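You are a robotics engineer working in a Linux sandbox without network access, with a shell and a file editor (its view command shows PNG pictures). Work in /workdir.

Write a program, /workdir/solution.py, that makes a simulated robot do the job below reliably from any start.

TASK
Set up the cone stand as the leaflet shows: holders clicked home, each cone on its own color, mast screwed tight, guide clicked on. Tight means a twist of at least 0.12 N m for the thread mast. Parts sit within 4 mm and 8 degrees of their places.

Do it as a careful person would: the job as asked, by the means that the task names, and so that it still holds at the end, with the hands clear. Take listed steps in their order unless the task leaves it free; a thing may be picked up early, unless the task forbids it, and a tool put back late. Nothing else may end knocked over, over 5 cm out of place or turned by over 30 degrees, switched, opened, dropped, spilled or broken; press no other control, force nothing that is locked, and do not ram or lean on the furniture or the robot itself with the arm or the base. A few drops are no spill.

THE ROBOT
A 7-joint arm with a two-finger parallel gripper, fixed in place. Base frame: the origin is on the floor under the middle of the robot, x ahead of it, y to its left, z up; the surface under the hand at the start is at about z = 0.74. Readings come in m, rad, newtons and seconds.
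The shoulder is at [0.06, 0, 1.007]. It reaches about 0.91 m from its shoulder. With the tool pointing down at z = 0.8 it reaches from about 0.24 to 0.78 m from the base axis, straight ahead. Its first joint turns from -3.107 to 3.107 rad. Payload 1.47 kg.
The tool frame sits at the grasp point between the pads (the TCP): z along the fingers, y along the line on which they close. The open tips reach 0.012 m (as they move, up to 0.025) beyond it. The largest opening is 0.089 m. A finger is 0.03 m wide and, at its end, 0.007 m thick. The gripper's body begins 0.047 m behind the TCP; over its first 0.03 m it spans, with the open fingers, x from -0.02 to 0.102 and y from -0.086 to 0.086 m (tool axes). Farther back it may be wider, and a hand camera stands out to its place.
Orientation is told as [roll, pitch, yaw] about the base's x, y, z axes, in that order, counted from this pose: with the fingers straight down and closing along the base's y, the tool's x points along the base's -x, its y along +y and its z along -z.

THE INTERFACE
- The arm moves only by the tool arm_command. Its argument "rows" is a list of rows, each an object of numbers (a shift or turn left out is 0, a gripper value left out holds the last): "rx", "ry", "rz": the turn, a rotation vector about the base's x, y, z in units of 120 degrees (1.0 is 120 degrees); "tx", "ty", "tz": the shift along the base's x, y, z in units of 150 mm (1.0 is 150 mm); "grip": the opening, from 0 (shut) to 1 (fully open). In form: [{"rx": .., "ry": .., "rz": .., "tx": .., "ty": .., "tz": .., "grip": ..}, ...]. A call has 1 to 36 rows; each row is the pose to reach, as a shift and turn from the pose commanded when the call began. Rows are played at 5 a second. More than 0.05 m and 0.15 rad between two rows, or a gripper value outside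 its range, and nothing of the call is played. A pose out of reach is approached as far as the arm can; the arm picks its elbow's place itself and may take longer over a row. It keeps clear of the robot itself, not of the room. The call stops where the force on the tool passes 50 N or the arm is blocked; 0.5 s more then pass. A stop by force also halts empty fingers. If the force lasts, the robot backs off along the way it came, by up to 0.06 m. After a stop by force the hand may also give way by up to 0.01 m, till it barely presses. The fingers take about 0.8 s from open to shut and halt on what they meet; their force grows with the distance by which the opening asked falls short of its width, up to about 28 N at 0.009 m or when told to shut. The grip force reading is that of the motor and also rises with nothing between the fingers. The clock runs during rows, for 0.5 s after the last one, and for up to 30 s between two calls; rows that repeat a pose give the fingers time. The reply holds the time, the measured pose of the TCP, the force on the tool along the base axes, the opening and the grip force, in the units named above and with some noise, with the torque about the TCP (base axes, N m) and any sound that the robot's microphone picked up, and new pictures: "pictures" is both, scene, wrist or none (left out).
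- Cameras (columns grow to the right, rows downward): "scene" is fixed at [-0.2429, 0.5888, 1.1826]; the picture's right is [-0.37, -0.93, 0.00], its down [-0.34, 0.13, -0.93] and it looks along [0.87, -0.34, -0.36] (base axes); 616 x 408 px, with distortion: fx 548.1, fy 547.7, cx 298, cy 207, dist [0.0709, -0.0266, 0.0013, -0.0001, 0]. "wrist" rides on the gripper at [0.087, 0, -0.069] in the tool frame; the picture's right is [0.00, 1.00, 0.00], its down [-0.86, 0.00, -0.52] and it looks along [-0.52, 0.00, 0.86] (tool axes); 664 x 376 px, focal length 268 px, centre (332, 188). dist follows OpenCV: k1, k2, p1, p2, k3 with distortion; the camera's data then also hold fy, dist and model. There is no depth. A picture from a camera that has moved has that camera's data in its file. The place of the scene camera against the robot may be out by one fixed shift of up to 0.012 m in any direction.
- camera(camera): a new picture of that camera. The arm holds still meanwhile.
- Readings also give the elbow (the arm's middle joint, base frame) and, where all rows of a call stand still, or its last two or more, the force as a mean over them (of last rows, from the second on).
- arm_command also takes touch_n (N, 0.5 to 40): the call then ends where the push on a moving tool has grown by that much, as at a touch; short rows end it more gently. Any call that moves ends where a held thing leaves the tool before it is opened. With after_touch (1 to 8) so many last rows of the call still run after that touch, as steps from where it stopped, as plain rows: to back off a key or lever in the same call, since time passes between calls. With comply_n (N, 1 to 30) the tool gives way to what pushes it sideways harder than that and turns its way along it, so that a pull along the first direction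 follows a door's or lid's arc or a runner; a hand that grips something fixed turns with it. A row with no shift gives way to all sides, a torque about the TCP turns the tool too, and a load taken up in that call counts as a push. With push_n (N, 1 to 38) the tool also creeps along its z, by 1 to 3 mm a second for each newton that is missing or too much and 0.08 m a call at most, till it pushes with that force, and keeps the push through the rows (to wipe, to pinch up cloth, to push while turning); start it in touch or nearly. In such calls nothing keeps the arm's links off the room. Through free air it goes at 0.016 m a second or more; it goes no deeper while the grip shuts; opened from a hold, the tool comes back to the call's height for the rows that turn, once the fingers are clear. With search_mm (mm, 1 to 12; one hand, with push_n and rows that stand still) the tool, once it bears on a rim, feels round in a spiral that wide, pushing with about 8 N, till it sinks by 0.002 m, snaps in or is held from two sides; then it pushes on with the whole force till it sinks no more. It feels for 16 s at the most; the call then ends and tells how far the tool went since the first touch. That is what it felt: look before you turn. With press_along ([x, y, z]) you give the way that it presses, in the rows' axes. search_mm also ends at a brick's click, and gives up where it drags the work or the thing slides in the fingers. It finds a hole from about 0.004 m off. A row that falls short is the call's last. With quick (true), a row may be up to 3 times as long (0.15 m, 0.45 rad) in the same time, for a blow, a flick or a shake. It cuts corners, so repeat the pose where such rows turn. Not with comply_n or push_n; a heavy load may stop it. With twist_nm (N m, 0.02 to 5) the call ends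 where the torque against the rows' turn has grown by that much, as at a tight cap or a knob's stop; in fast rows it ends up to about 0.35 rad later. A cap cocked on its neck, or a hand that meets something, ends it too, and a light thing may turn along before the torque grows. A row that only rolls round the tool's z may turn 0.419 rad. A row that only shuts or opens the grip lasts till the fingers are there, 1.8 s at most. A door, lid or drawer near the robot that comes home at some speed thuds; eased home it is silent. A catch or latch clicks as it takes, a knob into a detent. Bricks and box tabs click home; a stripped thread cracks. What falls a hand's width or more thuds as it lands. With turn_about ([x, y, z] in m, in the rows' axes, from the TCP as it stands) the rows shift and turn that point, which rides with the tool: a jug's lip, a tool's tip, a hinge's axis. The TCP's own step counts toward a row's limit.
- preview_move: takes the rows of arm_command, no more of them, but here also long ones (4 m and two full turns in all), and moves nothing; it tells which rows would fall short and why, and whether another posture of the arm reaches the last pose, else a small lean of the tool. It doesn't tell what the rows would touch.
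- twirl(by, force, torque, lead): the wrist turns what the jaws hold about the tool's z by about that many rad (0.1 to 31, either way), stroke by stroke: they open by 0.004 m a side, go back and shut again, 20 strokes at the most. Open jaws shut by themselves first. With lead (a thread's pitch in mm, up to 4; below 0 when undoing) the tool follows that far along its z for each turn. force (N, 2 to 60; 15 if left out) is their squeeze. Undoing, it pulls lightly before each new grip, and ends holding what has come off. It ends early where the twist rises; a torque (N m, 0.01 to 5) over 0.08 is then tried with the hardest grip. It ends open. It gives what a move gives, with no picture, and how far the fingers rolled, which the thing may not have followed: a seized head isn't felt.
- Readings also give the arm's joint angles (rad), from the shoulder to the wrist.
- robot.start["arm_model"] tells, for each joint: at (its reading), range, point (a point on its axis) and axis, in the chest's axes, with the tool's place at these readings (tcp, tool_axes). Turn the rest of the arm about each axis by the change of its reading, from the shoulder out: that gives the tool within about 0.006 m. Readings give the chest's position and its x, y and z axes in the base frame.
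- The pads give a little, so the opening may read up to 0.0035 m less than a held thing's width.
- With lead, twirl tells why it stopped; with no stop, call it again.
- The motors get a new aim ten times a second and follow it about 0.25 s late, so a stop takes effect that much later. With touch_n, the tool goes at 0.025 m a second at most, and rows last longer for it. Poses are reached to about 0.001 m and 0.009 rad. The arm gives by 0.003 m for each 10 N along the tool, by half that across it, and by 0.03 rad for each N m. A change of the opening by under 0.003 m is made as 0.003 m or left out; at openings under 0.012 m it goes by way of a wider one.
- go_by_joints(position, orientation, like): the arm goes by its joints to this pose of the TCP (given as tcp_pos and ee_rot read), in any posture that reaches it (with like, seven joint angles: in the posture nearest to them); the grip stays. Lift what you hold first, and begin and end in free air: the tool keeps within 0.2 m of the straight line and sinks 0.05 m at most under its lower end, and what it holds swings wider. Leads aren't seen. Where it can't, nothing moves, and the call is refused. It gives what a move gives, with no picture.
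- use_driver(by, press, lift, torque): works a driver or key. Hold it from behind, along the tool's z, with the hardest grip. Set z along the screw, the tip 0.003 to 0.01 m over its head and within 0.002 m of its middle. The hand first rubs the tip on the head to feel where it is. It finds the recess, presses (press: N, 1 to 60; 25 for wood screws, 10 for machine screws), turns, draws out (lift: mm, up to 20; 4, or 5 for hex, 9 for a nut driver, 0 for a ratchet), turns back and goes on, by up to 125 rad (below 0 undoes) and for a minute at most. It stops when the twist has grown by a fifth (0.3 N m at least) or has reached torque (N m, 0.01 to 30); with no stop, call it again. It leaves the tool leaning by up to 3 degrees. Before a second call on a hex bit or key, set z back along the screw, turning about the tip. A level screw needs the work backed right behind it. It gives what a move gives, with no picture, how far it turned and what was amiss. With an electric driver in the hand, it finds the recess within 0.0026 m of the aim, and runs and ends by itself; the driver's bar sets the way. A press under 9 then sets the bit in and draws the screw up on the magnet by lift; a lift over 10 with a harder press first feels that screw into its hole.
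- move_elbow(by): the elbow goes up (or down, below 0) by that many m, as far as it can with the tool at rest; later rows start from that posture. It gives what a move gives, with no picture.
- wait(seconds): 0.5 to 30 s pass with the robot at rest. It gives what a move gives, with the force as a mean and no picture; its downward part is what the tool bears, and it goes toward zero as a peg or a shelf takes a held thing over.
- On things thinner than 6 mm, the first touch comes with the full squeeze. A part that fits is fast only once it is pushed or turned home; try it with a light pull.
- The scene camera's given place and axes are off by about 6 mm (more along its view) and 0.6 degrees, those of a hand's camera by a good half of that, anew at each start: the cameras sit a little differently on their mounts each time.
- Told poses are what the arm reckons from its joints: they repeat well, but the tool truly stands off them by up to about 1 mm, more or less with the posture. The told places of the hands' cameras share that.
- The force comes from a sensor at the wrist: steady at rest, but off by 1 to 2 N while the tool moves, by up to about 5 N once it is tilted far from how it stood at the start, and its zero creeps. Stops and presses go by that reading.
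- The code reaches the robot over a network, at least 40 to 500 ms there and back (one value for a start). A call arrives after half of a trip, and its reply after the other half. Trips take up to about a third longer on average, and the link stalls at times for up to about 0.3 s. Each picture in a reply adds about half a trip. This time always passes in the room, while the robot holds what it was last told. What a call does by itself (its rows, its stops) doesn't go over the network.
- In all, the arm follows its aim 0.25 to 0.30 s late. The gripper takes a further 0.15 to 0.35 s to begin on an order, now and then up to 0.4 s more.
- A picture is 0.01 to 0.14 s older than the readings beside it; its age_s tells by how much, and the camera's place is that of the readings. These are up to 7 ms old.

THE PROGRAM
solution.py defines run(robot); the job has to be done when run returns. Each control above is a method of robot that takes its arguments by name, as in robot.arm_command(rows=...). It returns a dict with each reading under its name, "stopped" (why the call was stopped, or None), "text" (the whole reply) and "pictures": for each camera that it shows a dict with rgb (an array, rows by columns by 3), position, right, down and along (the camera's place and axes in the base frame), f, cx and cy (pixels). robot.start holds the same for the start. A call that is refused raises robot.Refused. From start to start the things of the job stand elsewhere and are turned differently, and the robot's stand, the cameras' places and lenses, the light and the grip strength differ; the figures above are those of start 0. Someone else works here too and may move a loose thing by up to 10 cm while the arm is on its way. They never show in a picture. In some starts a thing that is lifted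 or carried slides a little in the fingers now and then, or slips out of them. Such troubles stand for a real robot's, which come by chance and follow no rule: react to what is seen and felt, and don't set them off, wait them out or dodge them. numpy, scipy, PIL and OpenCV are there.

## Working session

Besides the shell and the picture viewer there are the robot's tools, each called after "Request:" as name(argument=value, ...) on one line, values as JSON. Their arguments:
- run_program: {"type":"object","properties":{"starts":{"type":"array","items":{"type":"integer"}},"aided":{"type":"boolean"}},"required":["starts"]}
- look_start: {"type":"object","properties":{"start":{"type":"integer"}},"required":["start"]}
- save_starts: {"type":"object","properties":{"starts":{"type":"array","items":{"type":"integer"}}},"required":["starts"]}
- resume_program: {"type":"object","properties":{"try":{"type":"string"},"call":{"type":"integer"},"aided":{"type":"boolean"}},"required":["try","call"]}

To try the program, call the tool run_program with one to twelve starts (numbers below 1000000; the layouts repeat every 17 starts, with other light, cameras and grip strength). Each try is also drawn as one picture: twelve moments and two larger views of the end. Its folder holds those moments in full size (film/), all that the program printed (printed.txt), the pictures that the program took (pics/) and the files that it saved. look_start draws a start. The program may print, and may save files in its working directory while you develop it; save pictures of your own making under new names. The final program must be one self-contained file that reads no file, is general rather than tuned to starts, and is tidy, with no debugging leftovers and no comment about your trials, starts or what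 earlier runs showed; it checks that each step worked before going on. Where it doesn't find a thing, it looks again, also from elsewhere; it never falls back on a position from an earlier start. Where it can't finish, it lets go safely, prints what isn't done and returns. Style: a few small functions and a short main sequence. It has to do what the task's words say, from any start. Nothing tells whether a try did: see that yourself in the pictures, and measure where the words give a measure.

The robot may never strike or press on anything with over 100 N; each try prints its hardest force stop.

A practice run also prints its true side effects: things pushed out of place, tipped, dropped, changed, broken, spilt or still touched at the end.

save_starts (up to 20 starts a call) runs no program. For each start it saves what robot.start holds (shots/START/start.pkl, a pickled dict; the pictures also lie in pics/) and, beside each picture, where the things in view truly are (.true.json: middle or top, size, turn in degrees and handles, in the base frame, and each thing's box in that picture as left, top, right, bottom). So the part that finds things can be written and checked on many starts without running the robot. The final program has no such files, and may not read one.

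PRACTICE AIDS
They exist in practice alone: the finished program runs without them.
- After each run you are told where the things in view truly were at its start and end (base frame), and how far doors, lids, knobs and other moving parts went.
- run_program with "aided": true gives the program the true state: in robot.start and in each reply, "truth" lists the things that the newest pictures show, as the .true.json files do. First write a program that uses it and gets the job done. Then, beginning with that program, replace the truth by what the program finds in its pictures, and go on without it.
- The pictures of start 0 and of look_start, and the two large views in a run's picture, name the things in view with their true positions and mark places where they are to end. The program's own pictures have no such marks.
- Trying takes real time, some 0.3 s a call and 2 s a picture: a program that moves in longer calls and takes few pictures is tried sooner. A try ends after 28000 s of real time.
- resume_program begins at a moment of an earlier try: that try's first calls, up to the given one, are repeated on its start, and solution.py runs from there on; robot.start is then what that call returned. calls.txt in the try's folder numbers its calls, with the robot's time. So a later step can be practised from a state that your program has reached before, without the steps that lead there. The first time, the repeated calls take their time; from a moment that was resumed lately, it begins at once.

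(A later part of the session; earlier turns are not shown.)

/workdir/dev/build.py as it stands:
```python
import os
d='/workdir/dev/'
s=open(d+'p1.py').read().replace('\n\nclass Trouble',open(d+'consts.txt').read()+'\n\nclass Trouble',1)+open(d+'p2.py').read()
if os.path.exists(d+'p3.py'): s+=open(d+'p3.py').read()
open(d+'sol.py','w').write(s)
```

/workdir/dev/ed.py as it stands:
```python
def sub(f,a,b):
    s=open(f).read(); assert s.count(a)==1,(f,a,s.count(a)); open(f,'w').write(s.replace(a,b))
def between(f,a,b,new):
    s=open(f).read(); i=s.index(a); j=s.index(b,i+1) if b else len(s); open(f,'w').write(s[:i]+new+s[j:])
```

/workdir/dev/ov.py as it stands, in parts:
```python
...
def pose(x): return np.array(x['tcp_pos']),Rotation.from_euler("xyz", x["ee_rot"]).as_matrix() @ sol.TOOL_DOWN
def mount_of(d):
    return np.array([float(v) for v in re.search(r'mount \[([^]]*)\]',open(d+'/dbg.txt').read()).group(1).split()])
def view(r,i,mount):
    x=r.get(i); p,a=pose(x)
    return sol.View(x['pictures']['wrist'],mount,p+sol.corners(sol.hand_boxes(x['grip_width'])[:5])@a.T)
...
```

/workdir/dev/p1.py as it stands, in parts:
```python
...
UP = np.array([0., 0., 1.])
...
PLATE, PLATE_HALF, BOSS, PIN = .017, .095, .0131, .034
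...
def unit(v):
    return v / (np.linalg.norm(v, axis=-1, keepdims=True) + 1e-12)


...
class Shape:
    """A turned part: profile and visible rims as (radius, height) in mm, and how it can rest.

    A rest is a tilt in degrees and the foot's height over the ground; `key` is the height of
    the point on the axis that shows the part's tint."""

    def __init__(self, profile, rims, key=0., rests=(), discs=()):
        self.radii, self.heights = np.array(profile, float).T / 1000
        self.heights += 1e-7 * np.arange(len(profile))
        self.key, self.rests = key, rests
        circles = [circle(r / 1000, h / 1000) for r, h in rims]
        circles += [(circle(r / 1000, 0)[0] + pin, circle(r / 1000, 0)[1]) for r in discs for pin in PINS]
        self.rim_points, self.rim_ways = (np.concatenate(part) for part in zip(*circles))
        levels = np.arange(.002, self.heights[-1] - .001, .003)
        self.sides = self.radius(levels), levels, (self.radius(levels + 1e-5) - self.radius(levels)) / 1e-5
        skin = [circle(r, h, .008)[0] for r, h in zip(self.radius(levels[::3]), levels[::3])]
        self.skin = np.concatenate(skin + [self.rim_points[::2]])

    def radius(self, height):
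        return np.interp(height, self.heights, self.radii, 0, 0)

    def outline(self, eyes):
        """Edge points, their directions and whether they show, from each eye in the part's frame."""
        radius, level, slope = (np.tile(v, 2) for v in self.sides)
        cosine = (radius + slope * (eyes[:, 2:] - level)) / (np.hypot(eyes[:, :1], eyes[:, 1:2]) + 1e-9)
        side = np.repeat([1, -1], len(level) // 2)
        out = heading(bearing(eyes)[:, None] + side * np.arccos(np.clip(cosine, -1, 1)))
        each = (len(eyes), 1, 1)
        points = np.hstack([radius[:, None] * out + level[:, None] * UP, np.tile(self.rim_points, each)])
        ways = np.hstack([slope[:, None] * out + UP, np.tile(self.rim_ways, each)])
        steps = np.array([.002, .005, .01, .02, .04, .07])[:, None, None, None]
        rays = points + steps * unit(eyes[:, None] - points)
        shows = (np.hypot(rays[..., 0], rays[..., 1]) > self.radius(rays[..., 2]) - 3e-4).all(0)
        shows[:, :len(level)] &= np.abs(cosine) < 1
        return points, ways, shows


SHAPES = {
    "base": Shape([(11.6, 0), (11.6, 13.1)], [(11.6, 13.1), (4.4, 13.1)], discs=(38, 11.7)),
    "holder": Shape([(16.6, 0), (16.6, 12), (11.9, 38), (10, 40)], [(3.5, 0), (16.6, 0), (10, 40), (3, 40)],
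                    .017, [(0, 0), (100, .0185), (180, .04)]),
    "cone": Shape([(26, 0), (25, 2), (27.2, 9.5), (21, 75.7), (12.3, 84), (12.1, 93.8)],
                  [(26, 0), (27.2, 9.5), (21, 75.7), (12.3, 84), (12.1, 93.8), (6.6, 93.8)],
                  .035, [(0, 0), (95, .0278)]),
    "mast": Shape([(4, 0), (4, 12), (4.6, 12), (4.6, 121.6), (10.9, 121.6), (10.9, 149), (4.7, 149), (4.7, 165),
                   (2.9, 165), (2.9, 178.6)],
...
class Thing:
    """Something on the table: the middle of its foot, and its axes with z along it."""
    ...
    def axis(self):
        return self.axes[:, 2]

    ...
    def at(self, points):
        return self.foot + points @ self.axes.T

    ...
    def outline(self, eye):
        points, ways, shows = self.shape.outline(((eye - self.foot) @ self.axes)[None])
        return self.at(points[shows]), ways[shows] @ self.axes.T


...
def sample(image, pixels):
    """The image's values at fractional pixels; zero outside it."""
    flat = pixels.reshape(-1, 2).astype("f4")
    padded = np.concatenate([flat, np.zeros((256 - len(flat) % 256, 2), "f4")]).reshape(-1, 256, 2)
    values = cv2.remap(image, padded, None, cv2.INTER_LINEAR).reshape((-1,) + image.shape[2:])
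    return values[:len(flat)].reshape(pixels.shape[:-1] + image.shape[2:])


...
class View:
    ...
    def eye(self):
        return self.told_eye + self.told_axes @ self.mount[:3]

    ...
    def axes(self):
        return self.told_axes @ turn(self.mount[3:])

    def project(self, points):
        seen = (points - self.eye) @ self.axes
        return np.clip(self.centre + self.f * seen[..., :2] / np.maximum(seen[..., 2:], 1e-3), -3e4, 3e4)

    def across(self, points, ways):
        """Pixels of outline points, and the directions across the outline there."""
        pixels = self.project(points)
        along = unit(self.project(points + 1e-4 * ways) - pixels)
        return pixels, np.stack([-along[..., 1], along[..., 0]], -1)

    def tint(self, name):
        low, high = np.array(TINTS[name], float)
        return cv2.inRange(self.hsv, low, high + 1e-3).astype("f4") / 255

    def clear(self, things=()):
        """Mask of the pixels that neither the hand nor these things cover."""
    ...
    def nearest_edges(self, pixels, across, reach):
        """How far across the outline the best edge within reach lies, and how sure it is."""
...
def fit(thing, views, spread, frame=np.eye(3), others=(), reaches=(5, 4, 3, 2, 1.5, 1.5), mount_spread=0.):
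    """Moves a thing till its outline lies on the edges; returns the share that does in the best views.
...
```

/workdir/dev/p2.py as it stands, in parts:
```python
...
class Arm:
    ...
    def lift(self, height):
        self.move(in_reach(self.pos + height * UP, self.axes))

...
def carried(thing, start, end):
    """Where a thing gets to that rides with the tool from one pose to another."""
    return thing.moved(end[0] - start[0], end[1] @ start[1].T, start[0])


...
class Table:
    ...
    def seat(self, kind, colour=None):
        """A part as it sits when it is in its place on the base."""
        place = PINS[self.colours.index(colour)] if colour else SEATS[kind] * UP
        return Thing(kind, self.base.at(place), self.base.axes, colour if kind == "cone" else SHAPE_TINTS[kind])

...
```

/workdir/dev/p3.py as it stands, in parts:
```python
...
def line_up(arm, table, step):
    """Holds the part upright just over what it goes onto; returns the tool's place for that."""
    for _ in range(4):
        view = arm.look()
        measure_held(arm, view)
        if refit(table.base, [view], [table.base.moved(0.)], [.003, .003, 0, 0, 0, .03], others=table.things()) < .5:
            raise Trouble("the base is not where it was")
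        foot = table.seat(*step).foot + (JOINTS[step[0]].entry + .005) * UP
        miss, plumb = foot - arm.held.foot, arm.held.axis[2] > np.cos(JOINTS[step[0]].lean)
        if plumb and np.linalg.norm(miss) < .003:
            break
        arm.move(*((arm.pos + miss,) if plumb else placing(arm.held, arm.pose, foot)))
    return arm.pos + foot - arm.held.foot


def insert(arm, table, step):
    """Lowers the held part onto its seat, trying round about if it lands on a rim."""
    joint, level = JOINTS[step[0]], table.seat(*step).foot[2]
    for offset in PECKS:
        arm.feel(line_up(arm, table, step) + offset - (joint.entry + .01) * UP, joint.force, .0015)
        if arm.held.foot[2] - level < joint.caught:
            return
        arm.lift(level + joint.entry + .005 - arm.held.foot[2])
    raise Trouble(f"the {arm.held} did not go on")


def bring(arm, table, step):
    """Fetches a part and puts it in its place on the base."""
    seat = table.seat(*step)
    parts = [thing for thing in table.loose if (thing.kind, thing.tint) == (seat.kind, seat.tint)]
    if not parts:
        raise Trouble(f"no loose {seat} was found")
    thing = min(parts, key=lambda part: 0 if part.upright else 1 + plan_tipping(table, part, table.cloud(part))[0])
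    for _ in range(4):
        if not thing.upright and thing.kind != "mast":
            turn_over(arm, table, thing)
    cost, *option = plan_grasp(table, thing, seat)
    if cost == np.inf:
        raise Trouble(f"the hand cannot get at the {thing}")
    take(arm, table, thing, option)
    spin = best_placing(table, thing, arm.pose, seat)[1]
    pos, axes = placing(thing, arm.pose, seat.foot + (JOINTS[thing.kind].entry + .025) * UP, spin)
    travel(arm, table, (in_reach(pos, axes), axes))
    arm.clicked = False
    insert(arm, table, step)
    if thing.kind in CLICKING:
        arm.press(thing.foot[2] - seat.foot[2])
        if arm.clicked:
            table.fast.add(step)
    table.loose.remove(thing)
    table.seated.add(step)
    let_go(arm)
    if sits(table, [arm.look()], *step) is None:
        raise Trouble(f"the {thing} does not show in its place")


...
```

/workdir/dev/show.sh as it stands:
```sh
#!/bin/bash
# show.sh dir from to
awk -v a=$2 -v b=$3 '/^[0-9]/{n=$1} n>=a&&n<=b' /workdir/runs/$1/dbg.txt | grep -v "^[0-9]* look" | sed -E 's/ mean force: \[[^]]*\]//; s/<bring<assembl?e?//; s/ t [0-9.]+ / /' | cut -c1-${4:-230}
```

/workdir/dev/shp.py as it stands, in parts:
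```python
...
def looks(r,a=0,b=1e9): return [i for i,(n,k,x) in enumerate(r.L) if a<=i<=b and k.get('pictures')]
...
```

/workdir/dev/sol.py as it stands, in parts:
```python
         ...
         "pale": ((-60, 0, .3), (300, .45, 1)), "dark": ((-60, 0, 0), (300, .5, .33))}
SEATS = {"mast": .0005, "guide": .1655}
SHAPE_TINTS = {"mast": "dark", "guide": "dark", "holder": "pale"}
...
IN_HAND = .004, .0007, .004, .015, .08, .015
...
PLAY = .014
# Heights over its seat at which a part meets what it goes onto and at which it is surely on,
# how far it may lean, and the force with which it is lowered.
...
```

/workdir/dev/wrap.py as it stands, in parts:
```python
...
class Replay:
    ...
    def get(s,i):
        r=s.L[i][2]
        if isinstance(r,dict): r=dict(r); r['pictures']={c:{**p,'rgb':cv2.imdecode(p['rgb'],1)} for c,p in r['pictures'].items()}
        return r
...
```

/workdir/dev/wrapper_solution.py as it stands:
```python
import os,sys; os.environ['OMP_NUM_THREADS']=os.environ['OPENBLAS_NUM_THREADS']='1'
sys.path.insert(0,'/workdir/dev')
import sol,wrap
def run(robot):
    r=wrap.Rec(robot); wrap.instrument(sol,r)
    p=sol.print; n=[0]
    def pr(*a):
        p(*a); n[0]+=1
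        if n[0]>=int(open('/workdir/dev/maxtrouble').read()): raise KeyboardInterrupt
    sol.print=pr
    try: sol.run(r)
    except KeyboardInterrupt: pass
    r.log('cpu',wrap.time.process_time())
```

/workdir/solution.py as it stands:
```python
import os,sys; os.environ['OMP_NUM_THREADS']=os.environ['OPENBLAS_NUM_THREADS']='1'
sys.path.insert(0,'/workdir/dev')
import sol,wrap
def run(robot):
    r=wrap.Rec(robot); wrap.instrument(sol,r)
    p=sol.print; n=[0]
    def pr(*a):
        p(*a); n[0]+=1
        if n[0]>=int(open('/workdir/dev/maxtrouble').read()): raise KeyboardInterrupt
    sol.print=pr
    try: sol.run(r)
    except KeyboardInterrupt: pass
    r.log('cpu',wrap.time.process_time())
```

View /tmp/a.png

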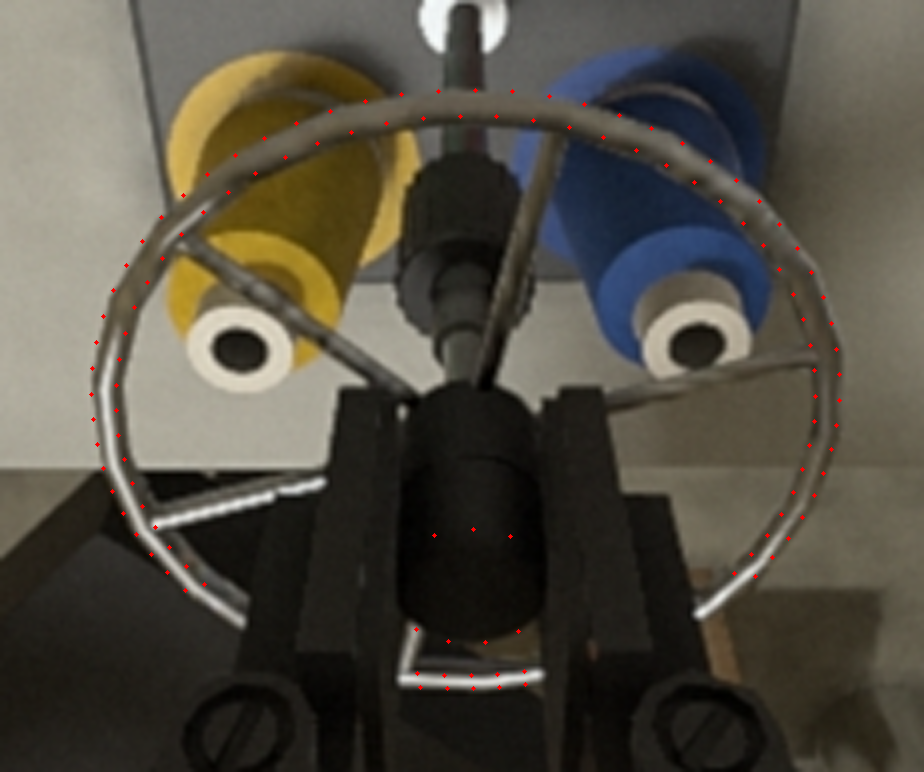

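View /tmp/b.png

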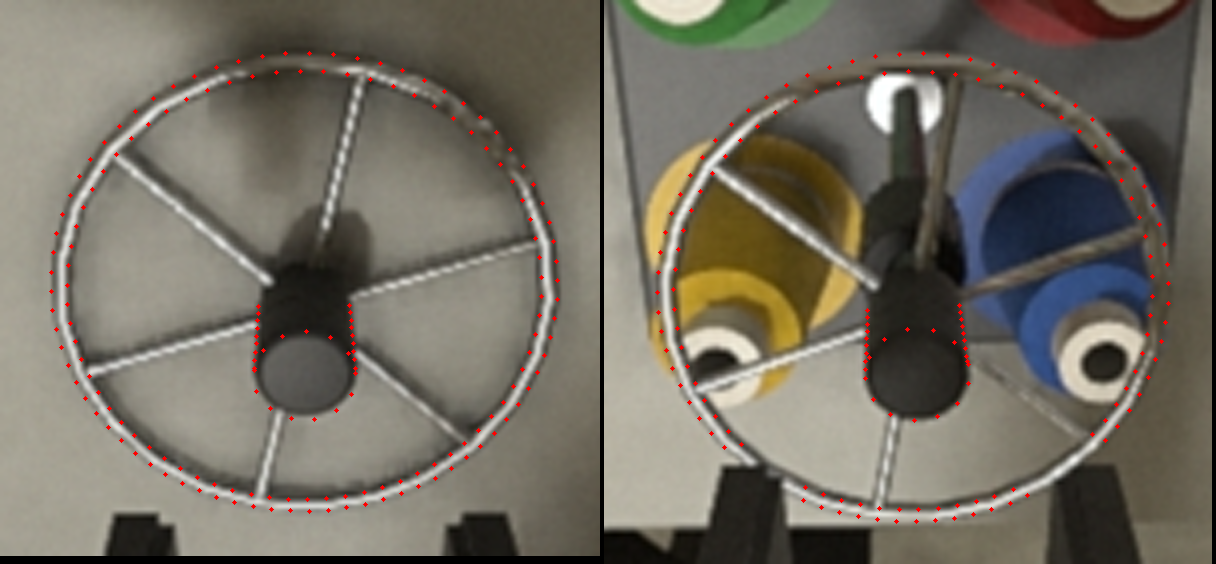

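```bash
cd /workdir/dev; python3 - <<'E'
from ed import *
sub('p1.py','''    A rest is a tilt in degrees and the foot's height over the ground; `key` is the height of
    the point on the axis that shows the part's tint."""

    def __init__(self, profile, rims, key=0., rests=(), discs=()):''','''    A rest is a tilt in degrees and the foot's height over the ground; `key` is the height of
    the point on the axis that shows the part's tint; with `wire`, the last two rims are the two
    sides of a wire of that radius."""

    def __init__(self, profile, rims, key=0., rests=(), discs=(), wire=0.):''')
sub('p1.py','''        levels = np.arange(.002''','''        sides = [0] * (len(circles) - 2) + [-wire / 1000, wire / 1000]
        self.rim_bulges = np.repeat(sides, [len(points) for points, _ in circles])[:, None]
        levels = np.arange(.002''')
sub('p1.py','''        each = (len(eyes), 1, 1)
        points = np.hstack([radius[:, None] * out + level[:, None] * UP, np.tile(self.rim_points, each)])
        ways = np.hstack([slope[:, None] * out + UP, np.tile(self.rim_ways, each)])''','''        rims = self.rim_points + self.rim_bulges * unit(np.cross(self.rim_ways, eyes[:, None] - self.rim_points))
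        points = np.hstack([radius[:, None] * out + level[:, None] * UP, rims])
        ways = np.hstack([slope[:, None] * out + UP, np.broadcast_to(self.rim_ways, rims.shape)])''')
between('p1.py','    "mast": Shape(','    "block"','''    "mast": Shape([(2.5, 0), (3, 1), (3, 7), (3.8, 8), (3.8, 12.6), (4.6, 12.6), (4.8, 121.8), (10.8, 121.8),
                   (10.8, 150), (5, 150.6), (5, 165.2), (2.8, 165.2), (2.8, 178.6)],
                  [(2.5, 0), (10.8, 121.8), (10.3, 150.6), (5.1, 165.2), (2.8, 177.8)], .135, [(0, .0055), (87, .0045)]),
    "guide": Shape([(8.5, 0), (8.5, 27)], [(8.5, 0), (8.3, 27), (46, 1.6), (46, 1.6)], .02, [(0, 0)], wire=1.6),
''')
E
python3 build.py
cat > t4.py <<'E'
from shp import *
from scipy.optimize import least_squares
d='/workdir/runs/027_start2'; r=Replay(d); m=mount_of(d)
g=pose(r.get(385))
def mk(p): SHAPES['guide']=Shape([(p[0],0),(p[0],p[2])],[(p[0],0),(p[1],p[2]),(p[3],p[4]),(p[3],p[4])],.02,[(0,0)],wire=p[5]); return SHAPES['guide']
p=np.array([8.5,8.3,27,46,1.6,1.6]); mk(p)
t0=Thing('guide',np.r_[g[0][:2],.7402])
data=[]
for i in looks(r,387,411)[:5]:
    v=view(r,i,m); t=carried(t0,g,pose(r.get(i))); data.append((v,t,[.0003,.0002,.0001,.002,.002,0],pose(r.get(i))[1],t.foot.copy(),i))
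for i,f,s in [(382,[.6436,.3009,.7402],[.002,.002,0,0,0,0]),(416,[.4221,.2668,.9225],[.002,.002,.001,.01,.01,0])]+[(i,[.4221,.2668,.9225],[.002,.002,.001,.01,.01,0]) for i in looks(r,420,430)]+[(i,[.6436,.3009,.7402],[.002,.002,0,0,0,0]) for i in looks(r,0,60)]:
    v=view(r,i,m); t=Thing('guide',np.array(f)); q=fit(t,[v],s)
    if q>.6: data.append((v,t,s,np.eye(3),np.array(f),i))
for it in range(5):
    A=[];b=[];W=[]
    for v,t,s,a,f,i in data:
        t.shape=mk(p); t.foot=f.copy()
        if i>385 and i<412: t.axes=carried(t0,g,pose(r.get(i))).axes
        q=fit(t,[v],s,frame=a)
        if it==4: print(i,round(q,2),((t.foot-f)@a*1e3).round(1),(t.axis@a).round(3))
        e=((v.eye-t.foot)@t.axes)[None]; P,Wy,S=t.shape.outline(e); P,Wy,S=P[0],Wy[0],S[0]
        px,ac=v.across(t.at(P),Wy@t.axes.T); ok=S&(sample(v.clear(),px)>.99); off,sure=v.nearest_edges(px[ok],ac[ok],2)
        J=[]
        for k in range(6):
            pp=p.copy(); pp[k]+=.003; P2=mk(pp).outline(e)[0][0]
            J.append(((v.project(t.at(P2))-px)*ac).sum(1)[ok]/.003 if P2.shape==P.shape else np.zeros(ok.sum()))
        A.append(np.array(J).T);b.append(off);W.append(sure/(1+(off/.8)**2))
    A,b,W=map(np.concatenate,(A,b,W)); p=p+np.linalg.solve(A.T@(A*W[:,None])+np.eye(6),A.T@(W*b)); print(p)
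mk(p)
for i in looks(r,387,411):
    v=view(r,i,m); t=carried(Thing('guide',t0.foot),g,pose(r.get(i)))
    f0=t.foot.copy(); a=pose(r.get(i))[1]
    q=fit(t,[v],IN_HAND,frame=a); print(i,round(q,2),((t.foot-f0)@a*1e3).round(1),(t.axis@a).round(3), 'foot',t.foot, 'tool z',a[:,2].round(3))
E
python3 t4.py
```

```text
[ 8.4421  8.323  26.8684 45.9982  1.5883  1.7189]
[ 8.4022  8.3904 26.7587 45.9974  1.5629  1.816 ]
[ 8.3904  8.4413 26.6873 45.998   1.5474  1.871 ]
[ 8.3855  8.449  26.6767 46.0018  1.5377  1.8989]
389 0.84 [0.4 0.7 0. ] [-0.     0.005 -1.   ]
391 0.86 [ 0.3  0.3 -0. ] [ 0.     0.006 -1.   ]
393 0.85 [ 0.3  0.3 -0. ] [-0.     0.006 -1.   ]
396 0.81 [ 0.3  0.5 -0. ] [ 0.     0.006 -1.   ]
399 0.84 [ 0.1  0.4 -0. ] [ 0.     0.006 -1.   ]
382 0.67 [0.5 0.5 0. ] [0. 0. 1.]
416 0.82 [-0.5 -0.5 -0.6] [0.002 0.003 1.   ]
423 0.92 [-0.2 -0.6 -0.8] [-0.002  0.     1.   ]
426 0.87 [ 0.1 -0.2 -0.6] [0.014 0.008 1.   ]
429 0.88 [ 0.2  0.2 -0.6] [-0.003  0.014  1.   ]
7 0.89 [0.7 0.3 0. ] [0. 0. 1.]
10 0.88 [0.8 0.3 0. ] [0. 0. 1.]
13 0.91 [1.5 0.6 0. ] [0. 0. 1.]
16 0.91 [0.7 0.6 0. ] [0. 0. 1.]
19 0.84 [ 0.5 -0.1  0. ] [0. 0. 1.]
25 0.83 [ 0.7 -0.1  0. ] [0. 0. 1.]
28 0.83 [ 0.3 -0.4  0. ] [0. 0. 1.]
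31 0.94 [ 1.  -0.6  0. ] [0. 0. 1.]
34 0.91 [ 1.6 -0.5  0. ] [0. 0. 1.]
37 0.88 [1.5 0.2 0. ] [0. 0. 1.]
41 0.76 [0.9 0.5 0. ] [0. 0. 1.]
47 0.76 [0.4 0.1 0. ] [0. 0. 1.]
50 0.83 [ 0.2 -0.   0. ] [0. 0. 1.]
[ 8.3836  8.4684 26.6574 46.0027  1.5202  1.912 ]
389 0.87 [0.3 0.8 0.3] [ 0.002  0.    -1.   ] foot [0.4235 0.2667 0.9616] tool z [-0.006 -0.004 -1.   ]
391 0.87 [ 0.4  0.4 -0.1] [ 0.001  0.002 -1.   ] foot [0.4225 0.267  0.942 ] tool z [-0.006 -0.004 -1.   ]
393 0.86 [ 0.4  0.4 -0.2] [-0.002  0.003 -1.   ] foot [0.4223 0.2671 0.943 ] tool z [ 0.013  0.013 -1.   ]
396 0.83 [ 0.3  0.6 -0.3] [ 0.011  0.    -1.   ] foot [0.4219 0.2666 0.9427] tool z [ 0.013  0.013 -1.   ]
399 0.85 [ 0.1  0.5 -0.1] [ 0.008  0.002 -1.   ] foot [0.4218 0.2667 0.9416] tool z [ 0.013  0.013 -1.   ]
402 0.82 [ 0.2  0.8 -0.1] [ 0.009  0.001 -1.   ] foot [0.4238 0.2677 0.9421] tool z [ 0.013  0.013 -1.   ]
405 0.85 [ 0.4  1.  -0.5] [ 0.011  0.001 -1.   ] foot [0.4227 0.268  0.9426] tool z [ 0.013  0.013 -1.   ]
408 0.84 [-0.   0.7 -0. ] [ 0.012  0.001 -1.   ] foot [0.4217 0.2678 0.9425] tool z [ 0.013  0.013 -1.   ]
410 0.84 [ 0.   0.6 -0.1] [ 0.013  0.001 -1.   ] foot [0.4227 0.2673 0.9437] tool z [ 0.039  0.024 -0.999]
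```

```bash
cd /workdir/dev; python3 - <<'E'
from ed import *
sub('p1.py','''Shape([(8.5, 0), (8.5, 27)], [(8.5, 0), (8.3, 27), (46, 1.6), (46, 1.6)], .02, [(0, 0)], wire=1.6)''','''Shape([(8.4, 0), (8.4, 26.7)], [(8.4, 0), (8.4, 26.7), (46, 1.5), (46, 1.5)], .02, [(0, 0)], wire=1.9)''')
sub('consts.txt','"guide": .1655}','"guide": .165}')
between('consts.txt','# Heights over its seat','CLICKING','''# Heights over its seat at which a part is lined up, meets what it goes onto and is surely on,
# and the force with which it is lowered.
Joint = collections.namedtuple("Joint", "hover entry caught lean force")
JOINTS = {"holder": Joint(.039, PIN, .029, .015, 10), "cone": Joint(.045, .04, .004, .035, 5),
          "mast": Joint(.031, .0126, .009, .035, 4), "guide": Joint(.02, .0136, .009, .03, 15)}
''')
sub('p3.py','foot = table.seat(*step).foot + (JOINTS[step[0]].entry + .005) * UP','foot = table.seat(*step).foot + JOINTS[step[0]].hover * UP')
sub('p3.py','offset - (joint.entry + .01) * UP','offset - (joint.hover + .005) * UP')
sub('p3.py','arm.lift(level + joint.entry + .005 - arm.held.foot[2])','arm.lift(level + joint.hover - arm.held.foot[2])')
E
python3 build.py; echo 6 > maxtrouble; cp wrapper_solution.py ../solution.py
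```

```text
(no output)
```

Request:
run_program(starts=[17,18,20,21,22,23])

```text
start 17: the program ran to its end; ended at 1521 s after 584 calls; force stops 0; side effects: none; picture: runs/028_start17/film.png
truly, at the start (base frame, m): cone stand base middle [0.548, 0.424, 0.765], turned 133.0 degrees; yellow serger cone middle [0.717, 0.081, 0.787], turned 8.0 degrees; green serger cone middle [0.529, 0.145, 0.787], turned 119.0 degrees; red serger cone middle [0.32, 0.515, 0.787], turned 33.0 degrees; blue serger cone middle [0.519, 0.617, 0.787], turned 47.0 degrees; thread mast middle [0.66, 0.158, 0.835], turned -114.0 degrees; thread guide middle [0.681, 0.299, 0.754], turned -131.0 degrees; cone holder middle [0.356, 0.299, 0.755], turned 129.0 degrees; cone holder middle [0.384, 0.348, 0.755], turned -132.0 degrees; cone holder middle [0.388, 0.219, 0.755], turned 137.0 degrees; cone holder middle [0.577, 0.239, 0.755], turned -55.0 degrees
truly, at the end (base frame, m): cone stand base middle [0.548, 0.424, 0.765], turned 133.0 degrees; yellow serger cone middle [0.623, 0.422, 0.804], turned -37.0 degrees; green serger cone middle [0.546, 0.351, 0.804], turned 119.0 degrees; red serger cone middle [0.476, 0.428, 0.804], turned 19.0 degrees; blue serger cone middle [0.551, 0.497, 0.804], turned 31.0 degrees; thread mast middle [0.548, 0.424, 0.847], turned -84.0 degrees; thread guide middle [0.548, 0.424, 0.936], turned -113.0 degrees; mast block middle [0.66, 0.158, 0.76], turned -24.0 degrees
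[62] Looking again: the holder is no longer in the hand.
[120] Looking again: the holder is not where it was.
[247] Looking again: the holder is no longer in the hand.
[530] Looking again: the arm did not arrive (None).
[584] The cone stand is set up.

start 18: the program ran to its end; ended at 1183 s after 443 calls; force stops 1, the hardest at 62 N; side effects: none; picture: runs/028_start18/film.png
truly, at the start (base frame, m): cone stand base middle [0.53, 0.233, 0.765], turned -45.0 degrees; yellow serger cone middle [0.368, 0.183, 0.787], turned -171.0 degrees; green serger cone middle [0.626, 0.041, 0.787], turned 143.0 degrees; red serger cone middle [0.419, 0.379, 0.787], turned -50.0 degrees; blue serger cone middle [0.349, 0.322, 0.787], turned -151.0 degrees; thread mast middle [0.77, 0.054, 0.835], turned -160.0 degrees; thread guide middle [0.751, 0.209, 0.754], turned -142.0 degrees; cone holder middle [0.653, 0.335, 0.755], turned 39.0 degrees; cone holder middle [0.57, 0.478, 0.755], turned 107.0 degrees; cone holder middle [0.41, 0.529, 0.755], turned -168.0 degrees; cone holder middle [0.44, 0.112, 0.755], turned -63.0 degrees
truly, at the end (base frame, m): cone stand base middle [0.529, 0.233, 0.765], turned -45.0 degrees; yellow serger cone middle [0.456, 0.234, 0.804], turned -172.0 degrees; green serger cone middle [0.53, 0.307, 0.804], turned 177.0 degrees; red serger cone middle [0.603, 0.233, 0.804], turned -67.0 degrees; blue serger cone middle [0.529, 0.161, 0.804], turned 178.0 degrees; thread mast middle [0.529, 0.233, 0.847], turned -128.0 degrees; thread guide middle [0.529, 0.233, 0.936], turned -112.0 degrees; mast block middle [0.77, 0.053, 0.76], turned -70.0 degrees; thumb nut middle [0.771, -0.134, 0.747], turned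 -135.0 degrees
[217] Looking again: the holder is no longer in the hand.
[322] Looking again: the fingers did not close on the yellow cone.
[443] The cone stand is set up.

start 20: the program ran to its end; ended at 1290 s after 499 calls; force stops 0; side effects: none; picture: runs/028_start20/film.png
truly, at the start (base frame, m): cone stand base middle [0.477, 0.14, 0.765], turned -46.0 degrees; yellow serger cone middle [0.675, -0.035, 0.787], turned -55.0 degrees; green serger cone middle [0.591, -0.072, 0.787], turned 111.0 degrees; red serger cone middle [0.337, 0.439, 0.787], turned -70.0 degrees; blue serger cone middle [0.384, 0.352, 0.787], turned 109.0 degrees; thread mast middle [0.848, 0.061, 0.835], turned -106.0 degrees; thread guide middle [0.737, 0.116, 0.754], turned -142.0 degrees; cone holder middle [0.553, 0.283, 0.755], turned 34.0 degrees; cone holder middle [0.279, 0.269, 0.755], turned -140.0 degrees; cone holder middle [0.675, 0.222, 0.755], turned 88.0 degrees; cone holder middle [0.766, -0.006, 0.755], turned -125.0 degrees; thumb nut middle [0.771, -0.205, 0.747], turned -135.0 degrees
truly, at the end (base frame, m): cone stand base middle [0.475, 0.14, 0.765], turned -46.0 degrees; yellow serger cone middle [0.402, 0.141, 0.804], turned -25.0 degrees; green serger cone middle [0.476, 0.213, 0.804], turned 156.0 degrees; red serger cone middle [0.549, 0.139, 0.804], turned -115.0 degrees; blue serger cone middle [0.474, 0.067, 0.804], turned 80.0 degrees; thread mast middle [0.475, 0.14, 0.847], turned -90.0 degrees; thread guide middle [0.475, 0.14, 0.936], turned -142.0 degrees
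[338] Looking again: not every part shows in its place.
[383] Looking again: the hand touched something on its way to the mast.
[416] Looking again: the base was not found.
[445] Looking again: the base was not found.
[472] Looking again: the base was not found.
[499] Looking again: the base was not found.

start 21: the program ran to its end; ended at 906 s after 360 calls; force stops 0; side effects: none; picture: runs/028_start21/film.png
truly, at the start (base frame, m): cone stand base middle [0.422, 0.264, 0.765], turned -60.0 degrees; yellow serger cone middle [0.606, 0.184, 0.787], turned -116.0 degrees; green serger cone middle [0.581, 0.039, 0.787], turned -152.0 degrees; red serger cone middle [0.581, 0.406, 0.787], turned 153.0 degrees; blue serger cone middle [0.305, 0.486, 0.787], turned 161.0 degrees; thread mast middle [0.723, 0.119, 0.835], turned -138.0 degrees; thread guide middle [0.68, 0.294, 0.754], turned 94.0 degrees; cone holder middle [0.53, 0.122, 0.755], turned -61.0 degrees; cone holder middle [0.478, 0.44, 0.755], turned 124.0 degrees; cone holder middle [0.47, 0.532, 0.755], turned 165.0 degrees; cone holder middle [0.621, -0.063, 0.755], turned 3.0 degrees
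truly, at the end (base frame, m): cone stand base middle [0.419, 0.262, 0.765], turned -60.0 degrees; yellow serger cone middle [0.348, 0.281, 0.804], turned -86.0 degrees; green serger cone middle [0.438, 0.333, 0.804], turned -108.0 degrees; red serger cone middle [0.49, 0.244, 0.804], turned 139.0 degrees; blue serger cone middle [0.4, 0.191, 0.804], turned 131.0 degrees; thread mast middle [0.419, 0.262, 0.847], turned -119.0 degrees; thread guide middle [0.419, 0.262, 0.936], turned 96.0 degrees; mast block middle [0.723, 0.119, 0.76], turned -48.0 degrees; thumb nut middle [0.7, -0.064, 0.747], turned -135.0 degrees; satin ribbon roll middle [0.771, 0.007, 0.752], turned -135.0 degrees
[360] The cone stand is set up.

start 22: the program ran to its end; ended at 975 s after 354 calls; force stops 0; side effects: none; picture: runs/028_start22/film.png
truly, at the start (base frame, m): cone stand base middle [0.495, 0.198, 0.765], turned -45.0 degrees; yellow serger cone middle [0.533, 0.386, 0.787], turned 140.0 degrees; green serger cone middle [0.555, -0.002, 0.787], turned 142.0 degrees; red serger cone middle [0.28, 0.353, 0.787], turned 24.0 degrees; blue serger cone middle [0.455, 0.357, 0.787], turned 41.0 degrees; thread mast middle [0.755, 0.051, 0.835], turned -164.0 degrees; thread guide middle [0.694, 0.267, 0.754], turned -138.0 degrees; cone holder middle [0.404, 0.098, 0.755], turned -33.0 degrees; cone holder middle [0.342, 0.274, 0.755], turned 73.0 degrees; cone holder middle [0.457, 0.046, 0.755], turned 83.0 degrees; cone holder middle [0.649, 0.082, 0.755], turned -126.0 degrees
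truly, at the end (base frame, m): cone stand base middle [0.494, 0.197, 0.765], turned -45.0 degrees; yellow serger cone middle [0.421, 0.197, 0.804], turned 125.0 degrees; green serger cone middle [0.493, 0.271, 0.804], turned 172.0 degrees; red serger cone middle [0.568, 0.197, 0.804], turned -20.0 degrees; blue serger cone middle [0.493, 0.124, 0.804], turned 11.0 degrees; thread mast middle [0.494, 0.197, 0.847], turned -130.0 degrees; thread guide middle [0.494, 0.197, 0.936], turned -149.0 degrees; mast block middle [0.755, 0.051, 0.76], turned -74.0 degrees; thumb nut middle [0.735, -0.17, 0.747], turned -135.0 degrees; satin ribbon roll middle [0.806, -0.099, 0.752], turned -135.0 degrees
[354] The cone stand is set up.

start 23: the program ran to its end; ended at 1068 s after 457 calls; force stops 0; side effects: stand red is still touched; picture: runs/028_start23/film.png
truly, at the start (base frame, m): cone stand base middle [0.619, 0.322, 0.765], turned -43.0 degrees; yellow serger cone middle [0.448, 0.265, 0.787], turned -12.0 degrees; green serger cone middle [0.518, 0.195, 0.787], turned -2.0 degrees; red serger cone middle [0.638, 0.53, 0.787], turned 60.0 degrees; blue serger cone middle [0.403, 0.423, 0.787], turned 140.0 degrees; thread mast middle [0.816, 0.266, 0.835], turned -167.0 degrees; thread guide middle [0.699, 0.112, 0.754], turned 163.0 degrees; cone holder middle [0.295, 0.434, 0.755], turned 166.0 degrees; cone holder middle [0.511, 0.432, 0.755], turned 42.0 degrees; cone holder middle [0.431, 0.518, 0.755], turned -113.0 degrees; cone holder middle [0.735, 0.002, 0.755], turned 114.0 degrees
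truly, at the end (base frame, m): cone stand base middle [0.618, 0.321, 0.765], turned -44.0 degrees; yellow serger cone middle [0.448, 0.265, 0.787], turned -12.0 degrees; green serger cone middle [0.518, 0.195, 0.787], turned -2.0 degrees; red serger cone middle [0.692, 0.323, 0.869], turned 45.0 degrees; blue serger cone middle [0.62, 0.247, 0.804], turned 126.0 degrees; thread mast middle [0.816, 0.266, 0.835], turned -167.0 degrees; thread guide middle [0.699, 0.112, 0.754], turned 163.0 degrees; cone holder middle [0.617, 0.395, 0.777], turned 168.0 degrees; cone holder middle [0.545, 0.32, 0.777], turned 53.0 degrees; cone holder middle [0.692, 0.323, 0.777], turned -141.0 degrees; mast block middle [0.816, 0.266, 0.76], turned -77.0 degrees; leaflet middle [0.773, 0.628, 0.873], turned -44.0 degrees; satin ribbon roll middle [0.912, 0.007, 0.752], turned -135.0 degrees; thumb nut middle [0.841, -0.063, 0.747], turned -135.0 degrees
[131] Looking again: the arm did not arrive (None).
[195] Looking again: the holder is not where it was.
[251] Looking again: the arm did not arrive (None).
[309] Looking again: the holder is no longer in the hand.
[346] Looking again: no loose holder was found.
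[457] Looking again: the base is not where it was.
```

```bash
cd /workdir/dev; ./show.sh 028_start17 44 64 220; echo ....; ./show.sh 028_start17 100 122 220; echo ....; ./show.sh 028_start17 236 250 220; echo ....; ./show.sh 028_start17 522 535 220
```

```text
46 travel<calibrate<survey 21  [0.5451, 0.4245, 0.9824] F [-0.3, -0.3, -0.1] w 0.0 21.0 q357 [ 0.8 -0.6 -0.5]
49 travel<calibrate<survey 21  [0.5448, 0.4245, 0.9821] F [0.0, -0.5, -0.5] w 0.0 21.6 q357 [ 1.  -0.7 -2. ]
    fit calibrate base [0.5483 0.4247 0.7571] d [ 3.3 -0.3  0.1] turn 0.0 tilt 0.0 q 0.90
    fit survey base [0.5483 0.4247 0.7571] d [0. 0. 0.] turn 0.0 tilt 0.0 q 0.90
    fit sits holder [0.5508 0.499  0.7705] d [-0.2  0.8 13.4] turn 1.9 tilt 1.9 q 0.43
  SURVEY None cpu 34 mount [ 0.0028 -0.0016  0.0002 -0.0017 -0.0039  0.0066] [] leaflet [0.7852 0.4858 0.8751] spots 200
      blue cone [0.519 0.618 0.775] 0
      red cone [0.32  0.516 0.775] 0
      green cone [0.529 0.146 0.774] 0
      yellow cone [0.717 0.082 0.774] 0
      mast [0.659 0.158 0.88 ] 0
      guide [0.681 0.3   0.76 ] 0
      holder [0.575 0.243 0.755] 99
      holder [0.386 0.351 0.755] 99
      holder [0.39  0.217 0.755] 99
      holder [0.358 0.297 0.755] 100
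52 rise_clear<reach_for<take<turn_over<bring<as 10  [0.5355, 0.4166, 1.0799] F [0.0, -0.3, 0.0] w 0.0 21.3 q357 [ 1.  -0.7 -2.1]
53 jump<rise_clear<reach_for<take<turn_over<bri 0  [0.4213, 0.3158, 1.0599] F [0.0, -0.2, -0.1] w 0.0 20.6 q357 [ 0.5  0.4 -0.3]
54 grip<reach_for<take<turn_over 2  [0.4213, 0.3162, 1.0599] F [0.1, 0.0, -0.2] w 0.0457 0.1 q357 [ 0.5  0.4 -0.3]
56 travel<reach_for<take<turn_over 27  [0.3934, 0.2331, 1.0601] F [-0.2, 0.1, -0.4] w 0.0457 0.1 q357 [ 0.7 -0.2 -1.3]
57 travel<reach_for<take<turn_over 16  [0.388, 0.219, 0.845] F [-0.1, 0.0, 0.1] w 0.0457 0.1 q357 [ 0.7 -0.5 -1.3]
    fit spot_it holder [0.4016 0.2057 0.7577] d [-0.3 -0.  -0.2] turn 0.6 tilt 99.7 q 0.99
59 move<reach_for<take<turn_over 4  [0.3867, 0.2193, 0.8299] F [-0.3, 0.2, -0.1] w 0.0457 0.1 q357 [ 0.7 -0.6 -1.2]
60 feel<reach_for<take<turn_over 17 {'touch_n': 5} [0.3877, 0.2195, 0.7704] F [-0.2, 0.3, -0.5] w 0.0457 0.0 q357 [ 0.6 -0.9 -0.9]
61 grip<take<turn_over 2  [0.3876, 0.2195, 0.7705] F [-0.2, 0.3, -0.4] w 0.0328 28.2 q357 [ 0.6 -0.9 -0.9]
62 move<lift<take<turn_over 6  [0.3876, 0.2196, 0.8202] F [-0.5, 0.2, -0.3] w 0.0 15.6 q357 [ 0.7 -0.6 -1.2] stopped in row 6: the held thing left the tool; the commanded pose is now the measured one
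  PRINT Looking again: the holder is no longer in the hand.
64 rise_clear<survey 17  [0.3871, 0.2198, 1.0796] F [-0.2, 0.7, -0.5] w 0.0 16.0 q357 [ 0.6 -0.1 -1.7]
....
100 grip<reach_for<take<turn_over 2  [0.1335, 0.3521, 1.0598] F [0.0, -0.3, 0.1] w 0.0457 0.2 q357 [ 0.5  0.5 -0.4]
102 travel<reach_for<take<turn_over 27  [0.5729, 0.2451, 1.06] F [-0.4, 0.0, 0.0] w 0.0457 0.0 q357 [ 0.8 -0.5  1.7]
103 travel<reach_for<take<turn_over 12  [0.5724, 0.2457, 0.8438] F [-0.2, 0.2, -0.1] w 0.0457 0.0 q357 [ 0.7 -0.6  1.9]
    fit spot_it holder [0.5651 0.2558 0.7576] d [-0.1 -0.5 -0.3] turn 0.1 tilt 99.4 q 0.80
105 move<reach_for<take<turn_over 4  [0.5731, 0.2452, 0.8296] F [-0.1, 0.2, -0.3] w 0.0457 0.1 q357 [ 0.6 -0.7  1.9]
106 feel<reach_for<take<turn_over 18 {'touch_n': 5} [0.5726, 0.2448, 0.7682] F [-0.4, -0.1, 0.0] w 0.0457 0.1 q357 [ 0.6 -0.8  2. ]
107 grip<take<turn_over 2  [0.5726, 0.2448, 0.7685] F [-0.3, -0.2, -0.1] w 0.0328 28.7 q357 [ 0.6 -0.8  2. ]
108 move<lift<take<turn_over 6  [0.5726, 0.2444, 0.8188] F [-0.2, -0.1, -0.5] w 0.0328 28.2 q357 [ 0.6 -0.7  1.9]
110 travel<turn_over 22  [0.4921, 0.254, 0.7986] F [-0.1, -0.4, -0.3] w 0.0328 27.8 q357 [ 1.  -0.8  0.6]
111 feel<turn_over 27 {'touch_n': 3} [0.4932, 0.2542, 0.7685] F [-0.9, -0.4, 0.7] w 0.0328 27.7 q357 [ 0.9 -0.9  0.7] stopped in row 24: TOUCH
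112 grip<let_go<turn_over 2  [0.4932, 0.2543, 0.7685] F [-0.6, 0.0, 0.0] w 0.0464 0.0 q357 [ 0.9 -0.9  0.7]
113 move<let_go<turn_over 7  [0.4873, 0.2509, 0.8379] F [0.0, 0.0, -0.5] w 0.0464 0.1 q357 [ 1.1 -0.7  0.5]
115 rise_clear<reach_for<take<turn_over<bring<as 16  [0.4872, 0.2508, 1.0801] F [-0.2, 0.0, 0.0] w 0.0464 0.0 q357 [ 2.  -0.4  0.3]
116 jump<rise_clear<reach_for<take<turn_over<bri 0  [0.4738, 0.2428, 1.0605] F [-0.2, 0.3, 0.0] w 0.0464 0.0 q357 [ 0.6  0.4 -0.3]
117 grip<reach_for<take<turn_over 2  [0.474, 0.2428, 1.0604] F [-0.3, 0.4, 0.0] w 0.0464 0.1 q357 [ 0.6  0.4 -0.3]
119 travel<reach_for<take<turn_over 23  [0.4989, 0.2575, 0.8448] F [-0.5, -0.5, -0.2] w 0.0464 0.0 q357 [ 0.7 -0.4  0.2]
    fit spot_it holder [0.4844 0.2462 0.7584] d [ 2.6 -1.5 -0.2] turn 0.2 tilt 100.1 q 0.40
  PRINT Looking again: the holder is not where it was.
121 grip<let_go<free_hand 2  [0.499, 0.2576, 0.845] F [-0.7, -0.6, 0.0] w 0.0605 0.0 q357 [ 0.7 -0.4  0.2]
122 move<let_go<free_hand 7  [0.5094, 0.2636, 0.9135] F [-0.2, -0.7, -0.5] w 0.0605 0.1 q357 [ 0.7 -0.3  0.2]
....
236 grip<let_go<turn_over 2  [0.3479, 0.4249, 0.7671] F [-0.2, -0.5, 0.7] w 0.0446 0.1 q357 [-0.4 -0.2  0.3]
237 move<let_go<turn_over 7  [0.3307, 0.3946, 0.8278] F [0.1, -0.5, 0.3] w 0.0446 0.1 q357 [-0.5 -0.2  0.3]
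238 grip<reach_for<take 2  [0.3307, 0.3946, 0.8277] F [-0.1, -0.2, 0.1] w 0.0446 0.0 q357 [-0.5 -0.2  0.3]
240 travel<reach_for<take 19  [0.3523, 0.4321, 0.8435] F [-0.9, -0.1, 0.8] w 0.0446 0.0 q357 [ 0.8 -0.4 -0. ]
    fit spot_it holder [0.3495 0.4299 0.7393] d [-2.5 -2.3 -0.8] turn 0.4 tilt 0.4 q 0.87
242 move<reach_for<take 4  [0.3493, 0.4299, 0.8265] F [-0.2, 0.0, 0.8] w 0.0446 0.0 q357 [ 0.8 -0.5 -0. ]
243 feel<reach_for<take 17 {'touch_n': 5} [0.3496, 0.43, 0.7671] F [-1.0, -0.2, 0.9] w 0.0446 0.1 q357 [ 0.7 -0.6  0.1]
244 grip<take 2  [0.3496, 0.4299, 0.7674] F [-1.0, -0.3, 0.9] w 0.0317 27.7 q357 [ 0.7 -0.6  0.1]
245 move<lift<take 6  [0.3495, 0.4304, 0.8174] F [-0.6, -0.2, 0.4] w 0.0317 28.5 q357 [ 0.8 -0.5  0. ]
247 travel 12  [0.426, 0.4324, 0.8444] F [-0.4, -0.1, 0.8] w 0.0 22.7 q357 [ 0.7 -0.4  0.2] stopped in row 7: the held thing left the tool; the commanded pose is now the measured one
  PRINT Looking again: the holder is no longer in the hand.
249 rise_clear<survey 16  [0.4263, 0.4321, 1.08] F [-0.6, -0.4, 0.3] w 0.0 22.6 q357 [ 0.8 -0.3  0.1]
250 jump<rise_clear<survey 0  [0.3704, 0.3661, 1.0598] F [-0.6, -0.1, 0.7] w 0.0 22.7 q357 [ 0.6  0.4 -0.3]
....
523 travel 20  [0.5486, 0.425, 0.9939] F [-0.6, 0.0, -0.2] w 0.0176 28.3 q357 [ 0.2 -0.1 -0. ]
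    fit measure_held guide [0.5472 0.4244 0.9603] d [-1.1 -0.5 -0.3] turn 1.0 tilt 1.1 q 0.79
    fit line_up base [0.5481 0.4248 0.7571] d [-0.3  0.1  0. ] turn 0.0 tilt 0.0 q 0.99
525 move<line_up<insert 4  [0.5495, 0.4253, 0.9761] F [-0.6, -0.6, 0.3] w 0.0176 28.4 q357 [ 0.2 -0.1 -0. ]
    fit measure_held guide [0.5483 0.4247 0.9424] d [ 0.1  0.1 -0.2] turn 0.1 tilt 1.1 q 0.84
    fit line_up base [0.5486 0.4246 0.7571] d [ 0.4 -0.2  0. ] turn 0.0 tilt 0.0 q 0.96
527 feel<insert 19 {'touch_n': 15} [0.5497, 0.425, 0.9564] F [-3.1, -2.6, 6.8] w 0.0176 28.1 q357 [ 0.2 -0.1 -0. ]
528 feel<press 24 {'touch_n': 28} [0.5505, 0.4261, 0.9513] F [-9.9, -9.4, 32.3] w 0.0176 27.7 q357 [ 0.2 -0.1  0. ] heard: snap
529 grip<let_go 2  [0.5501, 0.4257, 0.9513] F [-0.5, -0.4, 0.4] w 0.0313 0.1 q357 [ 0.2 -0.1  0. ]
530 move<let_go 7  [0.5503, 0.4258, 0.9948] F [-0.6, -0.2, 0.2] w 0.0313 0.1 q357 [ 0.2 -0.1 -0. ]
  PRINT Looking again: the arm did not arrive (None).
531 grip<let_go<free_hand 2  [0.5503, 0.4258, 0.9947] F [-0.7, 0.1, 0.3] w 0.0454 0.0 q357 [ 0.2 -0.1 -0. ]
532 move<let_go<free_hand 7  [0.5381, 0.4158, 1.0646] F [-0.7, -0.3, 0.1] w 0.0454 0.2 q357 [ 0.2 -0.1 -0. ]
534 rise_clear<survey 7  [0.5315, 0.4099, 1.0801] F [-0.4, -0.1, 0.4] w 0.0454 0.0 q357 [ 0.2 -0.1 -0. ]
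535 jump<rise_clear<survey 0  [0.4222, 0.3147, 1.06] F [-0.7, -0.3, 0.4] w 0.0454 0.1 q357 [ 0.5  0.4 -0.3]
```

```bash
cd /workdir/dev; ./show.sh 028_start18 208 219 220; echo ....; ./show.sh 028_start18 312 325 220; grep -n "stopped" ../runs/028_start18/dbg.txt | grep -v TOUCH | grep -v torque | cut -c1-300
```

```text
208 grip<reach_for<take 2  [0.4703, 0.5163, 0.825] F [0.3, 0.7, -0.2] w 0.0449 0.1 q357 [-0.6 -1.7  2.5] stops so far: 1, the hardest at 62 N
210 travel<reach_for<take 27  [0.5122, 0.5278, 0.8422] F [0.2, 0.2, -0.1] w 0.0449 0.1 q357 [ 0.4 -0.3 -0.3] stops so far: 1, the hardest at 62 N
    fit spot_it holder [0.5158 0.5283 0.7386] d [ 3.5  0.5 -0.7] turn 0.2 tilt 0.2 q 0.94
212 move<reach_for<take 4  [0.5156, 0.5284, 0.8262] F [0.2, 0.0, 0.4] w 0.0449 0.0 q357 [ 0.4 -0.3 -0.3] stops so far: 1, the hardest at 62 N
213 feel<reach_for<take 17 {'touch_n': 5} [0.5161, 0.528, 0.7664] F [0.1, 0.5, 0.3] w 0.0449 0.1 q357 [ 0.4 -0.4 -0.3] stops so far: 1, the hardest at 62 N
214 grip<take 2  [0.5161, 0.5281, 0.7667] F [0.0, 0.5, 0.5] w 0.0327 28.3 q357 [ 0.4 -0.4 -0.3] stops so far: 1, the hardest at 62 N
215 move<lift<take 6  [0.5163, 0.5285, 0.817] F [-0.1, -0.1, 0.5] w 0.0327 28.4 q357 [ 0.4 -0.3 -0.3] stops so far: 1, the hardest at 62 N
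217 travel 19  [0.4563, 0.2341, 0.844] F [0.2, -0.2, 1.4] w 0.0 20.8 q357 [ 0.3 -0.1  0.1] stops so far: 1, the hardest at 62 N stopped in row 19: the held thing left the tool; the commanded pose is now the measured one
  PRINT Looking again: the holder is no longer in the hand.
219 rise_clear<survey 16  [0.4558, 0.2339, 1.0803] F [0.2, 0.1, 0.1] w 0.0 21.4 q357 [ 0.3  0.  -0. ] stops so far: 1, the hardest at 62 N
....
312 feel<insert 35 {'touch_n': 5} [0.5305, 0.3072, 0.8278] F [0.3, 0.2, 0.9] w 0.0459 26.0 q357 [ 0.4 -0.2  0.2] stops so far: 1, the hardest at 62 N stopped in row 35: TOUCH
313 grip<let_go 2  [0.5305, 0.3072, 0.8278] F [0.5, 0.4, 0.4] w 0.0604 0.0 q357 [ 0.4 -0.2  0.2] stops so far: 1, the hardest at 62 N
314 move<let_go 7  [0.5317, 0.3076, 0.898] F [0.1, 0.2, 0.3] w 0.0604 0.0 q357 [ 0.4 -0.2  0.2] stops so far: 1, the hardest at 62 N
    fit sits green cone [0.5302 0.3076 0.7563] d [-0.1  0.1  0. ] turn 0.2 tilt 0.2 q 0.94
316 grip<reach_for<take 2  [0.5317, 0.3076, 0.8978] F [0.1, 0.4, 0.3] w 0.0634 0.1 q357 [ 0.4 -0.2  0.2] stops so far: 1, the hardest at 62 N
318 travel<reach_for<take 14  [0.3685, 0.1832, 0.8841] F [0.4, 0.4, 0.3] w 0.0634 0.1 q357 [ 0.4  0.1 -0.1] stops so far: 1, the hardest at 62 N
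    fit spot_it yellow cone [0.3686 0.1835 0.7399] d [0.3 0.1 0.6] turn 0.1 tilt 0.2 q 0.86
320 move<reach_for<take 3  [0.3692, 0.1837, 0.8704] F [0.4, -0.2, 0.6] w 0.0634 0.1 q357 [ 0.4  0.1 -0.1] stops so far: 1, the hardest at 62 N
321 feel<reach_for<take 18 {'touch_n': 5} [0.3687, 0.1833, 0.8101] F [0.6, -0.2, 0.4] w 0.0634 0.1 q357 [ 0.4  0.1 -0. ] stops so far: 1, the hardest at 62 N
322 grip<take 2  [0.3688, 0.1834, 0.8103] F [0.7, -0.3, 0.5] w 0.0439 27.5 q357 [ 0.4  0.1 -0. ] stops so far: 1, the hardest at 62 N
  PRINT Looking again: the fingers did not close on the yellow cone.
323 grip<let_go<free_hand 2  [0.3688, 0.1834, 0.8103] F [0.6, 0.0, 0.5] w 0.0584 0.0 q357 [ 0.4  0.1 -0. ] stops so far: 1, the hardest at 62 N
324 move<let_go<free_hand 7  [0.3689, 0.1836, 0.8804] F [0.1, 0.0, 0.4] w 0.0584 0.1 q357 [ 0.4  0.1 -0.1] stops so far: 1, the hardest at 62 N
80:81 feel<press<bring<assemble 32 {'touch_n': 36} t 216.2 [0.5306, 0.1606, 0.7821] F [0.7, 0.0, -0.6] w 0.0304 27.6 q357 [ 1.  -0.8  0.6] heard: snap stops so far: 1, the hardest at 62 N stopped in row 26: the force on the tool passed its limit at 62 N (the readings are from after the stop); the co
216:217 travel<bring<assemble 19  t 576.6 [0.4563, 0.2341, 0.844] F [0.2, -0.2, 1.4] w 0.0 20.8 q357 [ 0.3 -0.1  0.1] mean force: [-0.03, -0.21, 0.96] stops so far: 1, the hardest at 62 N stopped in row 19: the held thing left the tool; the commanded pose is now the measured one
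```

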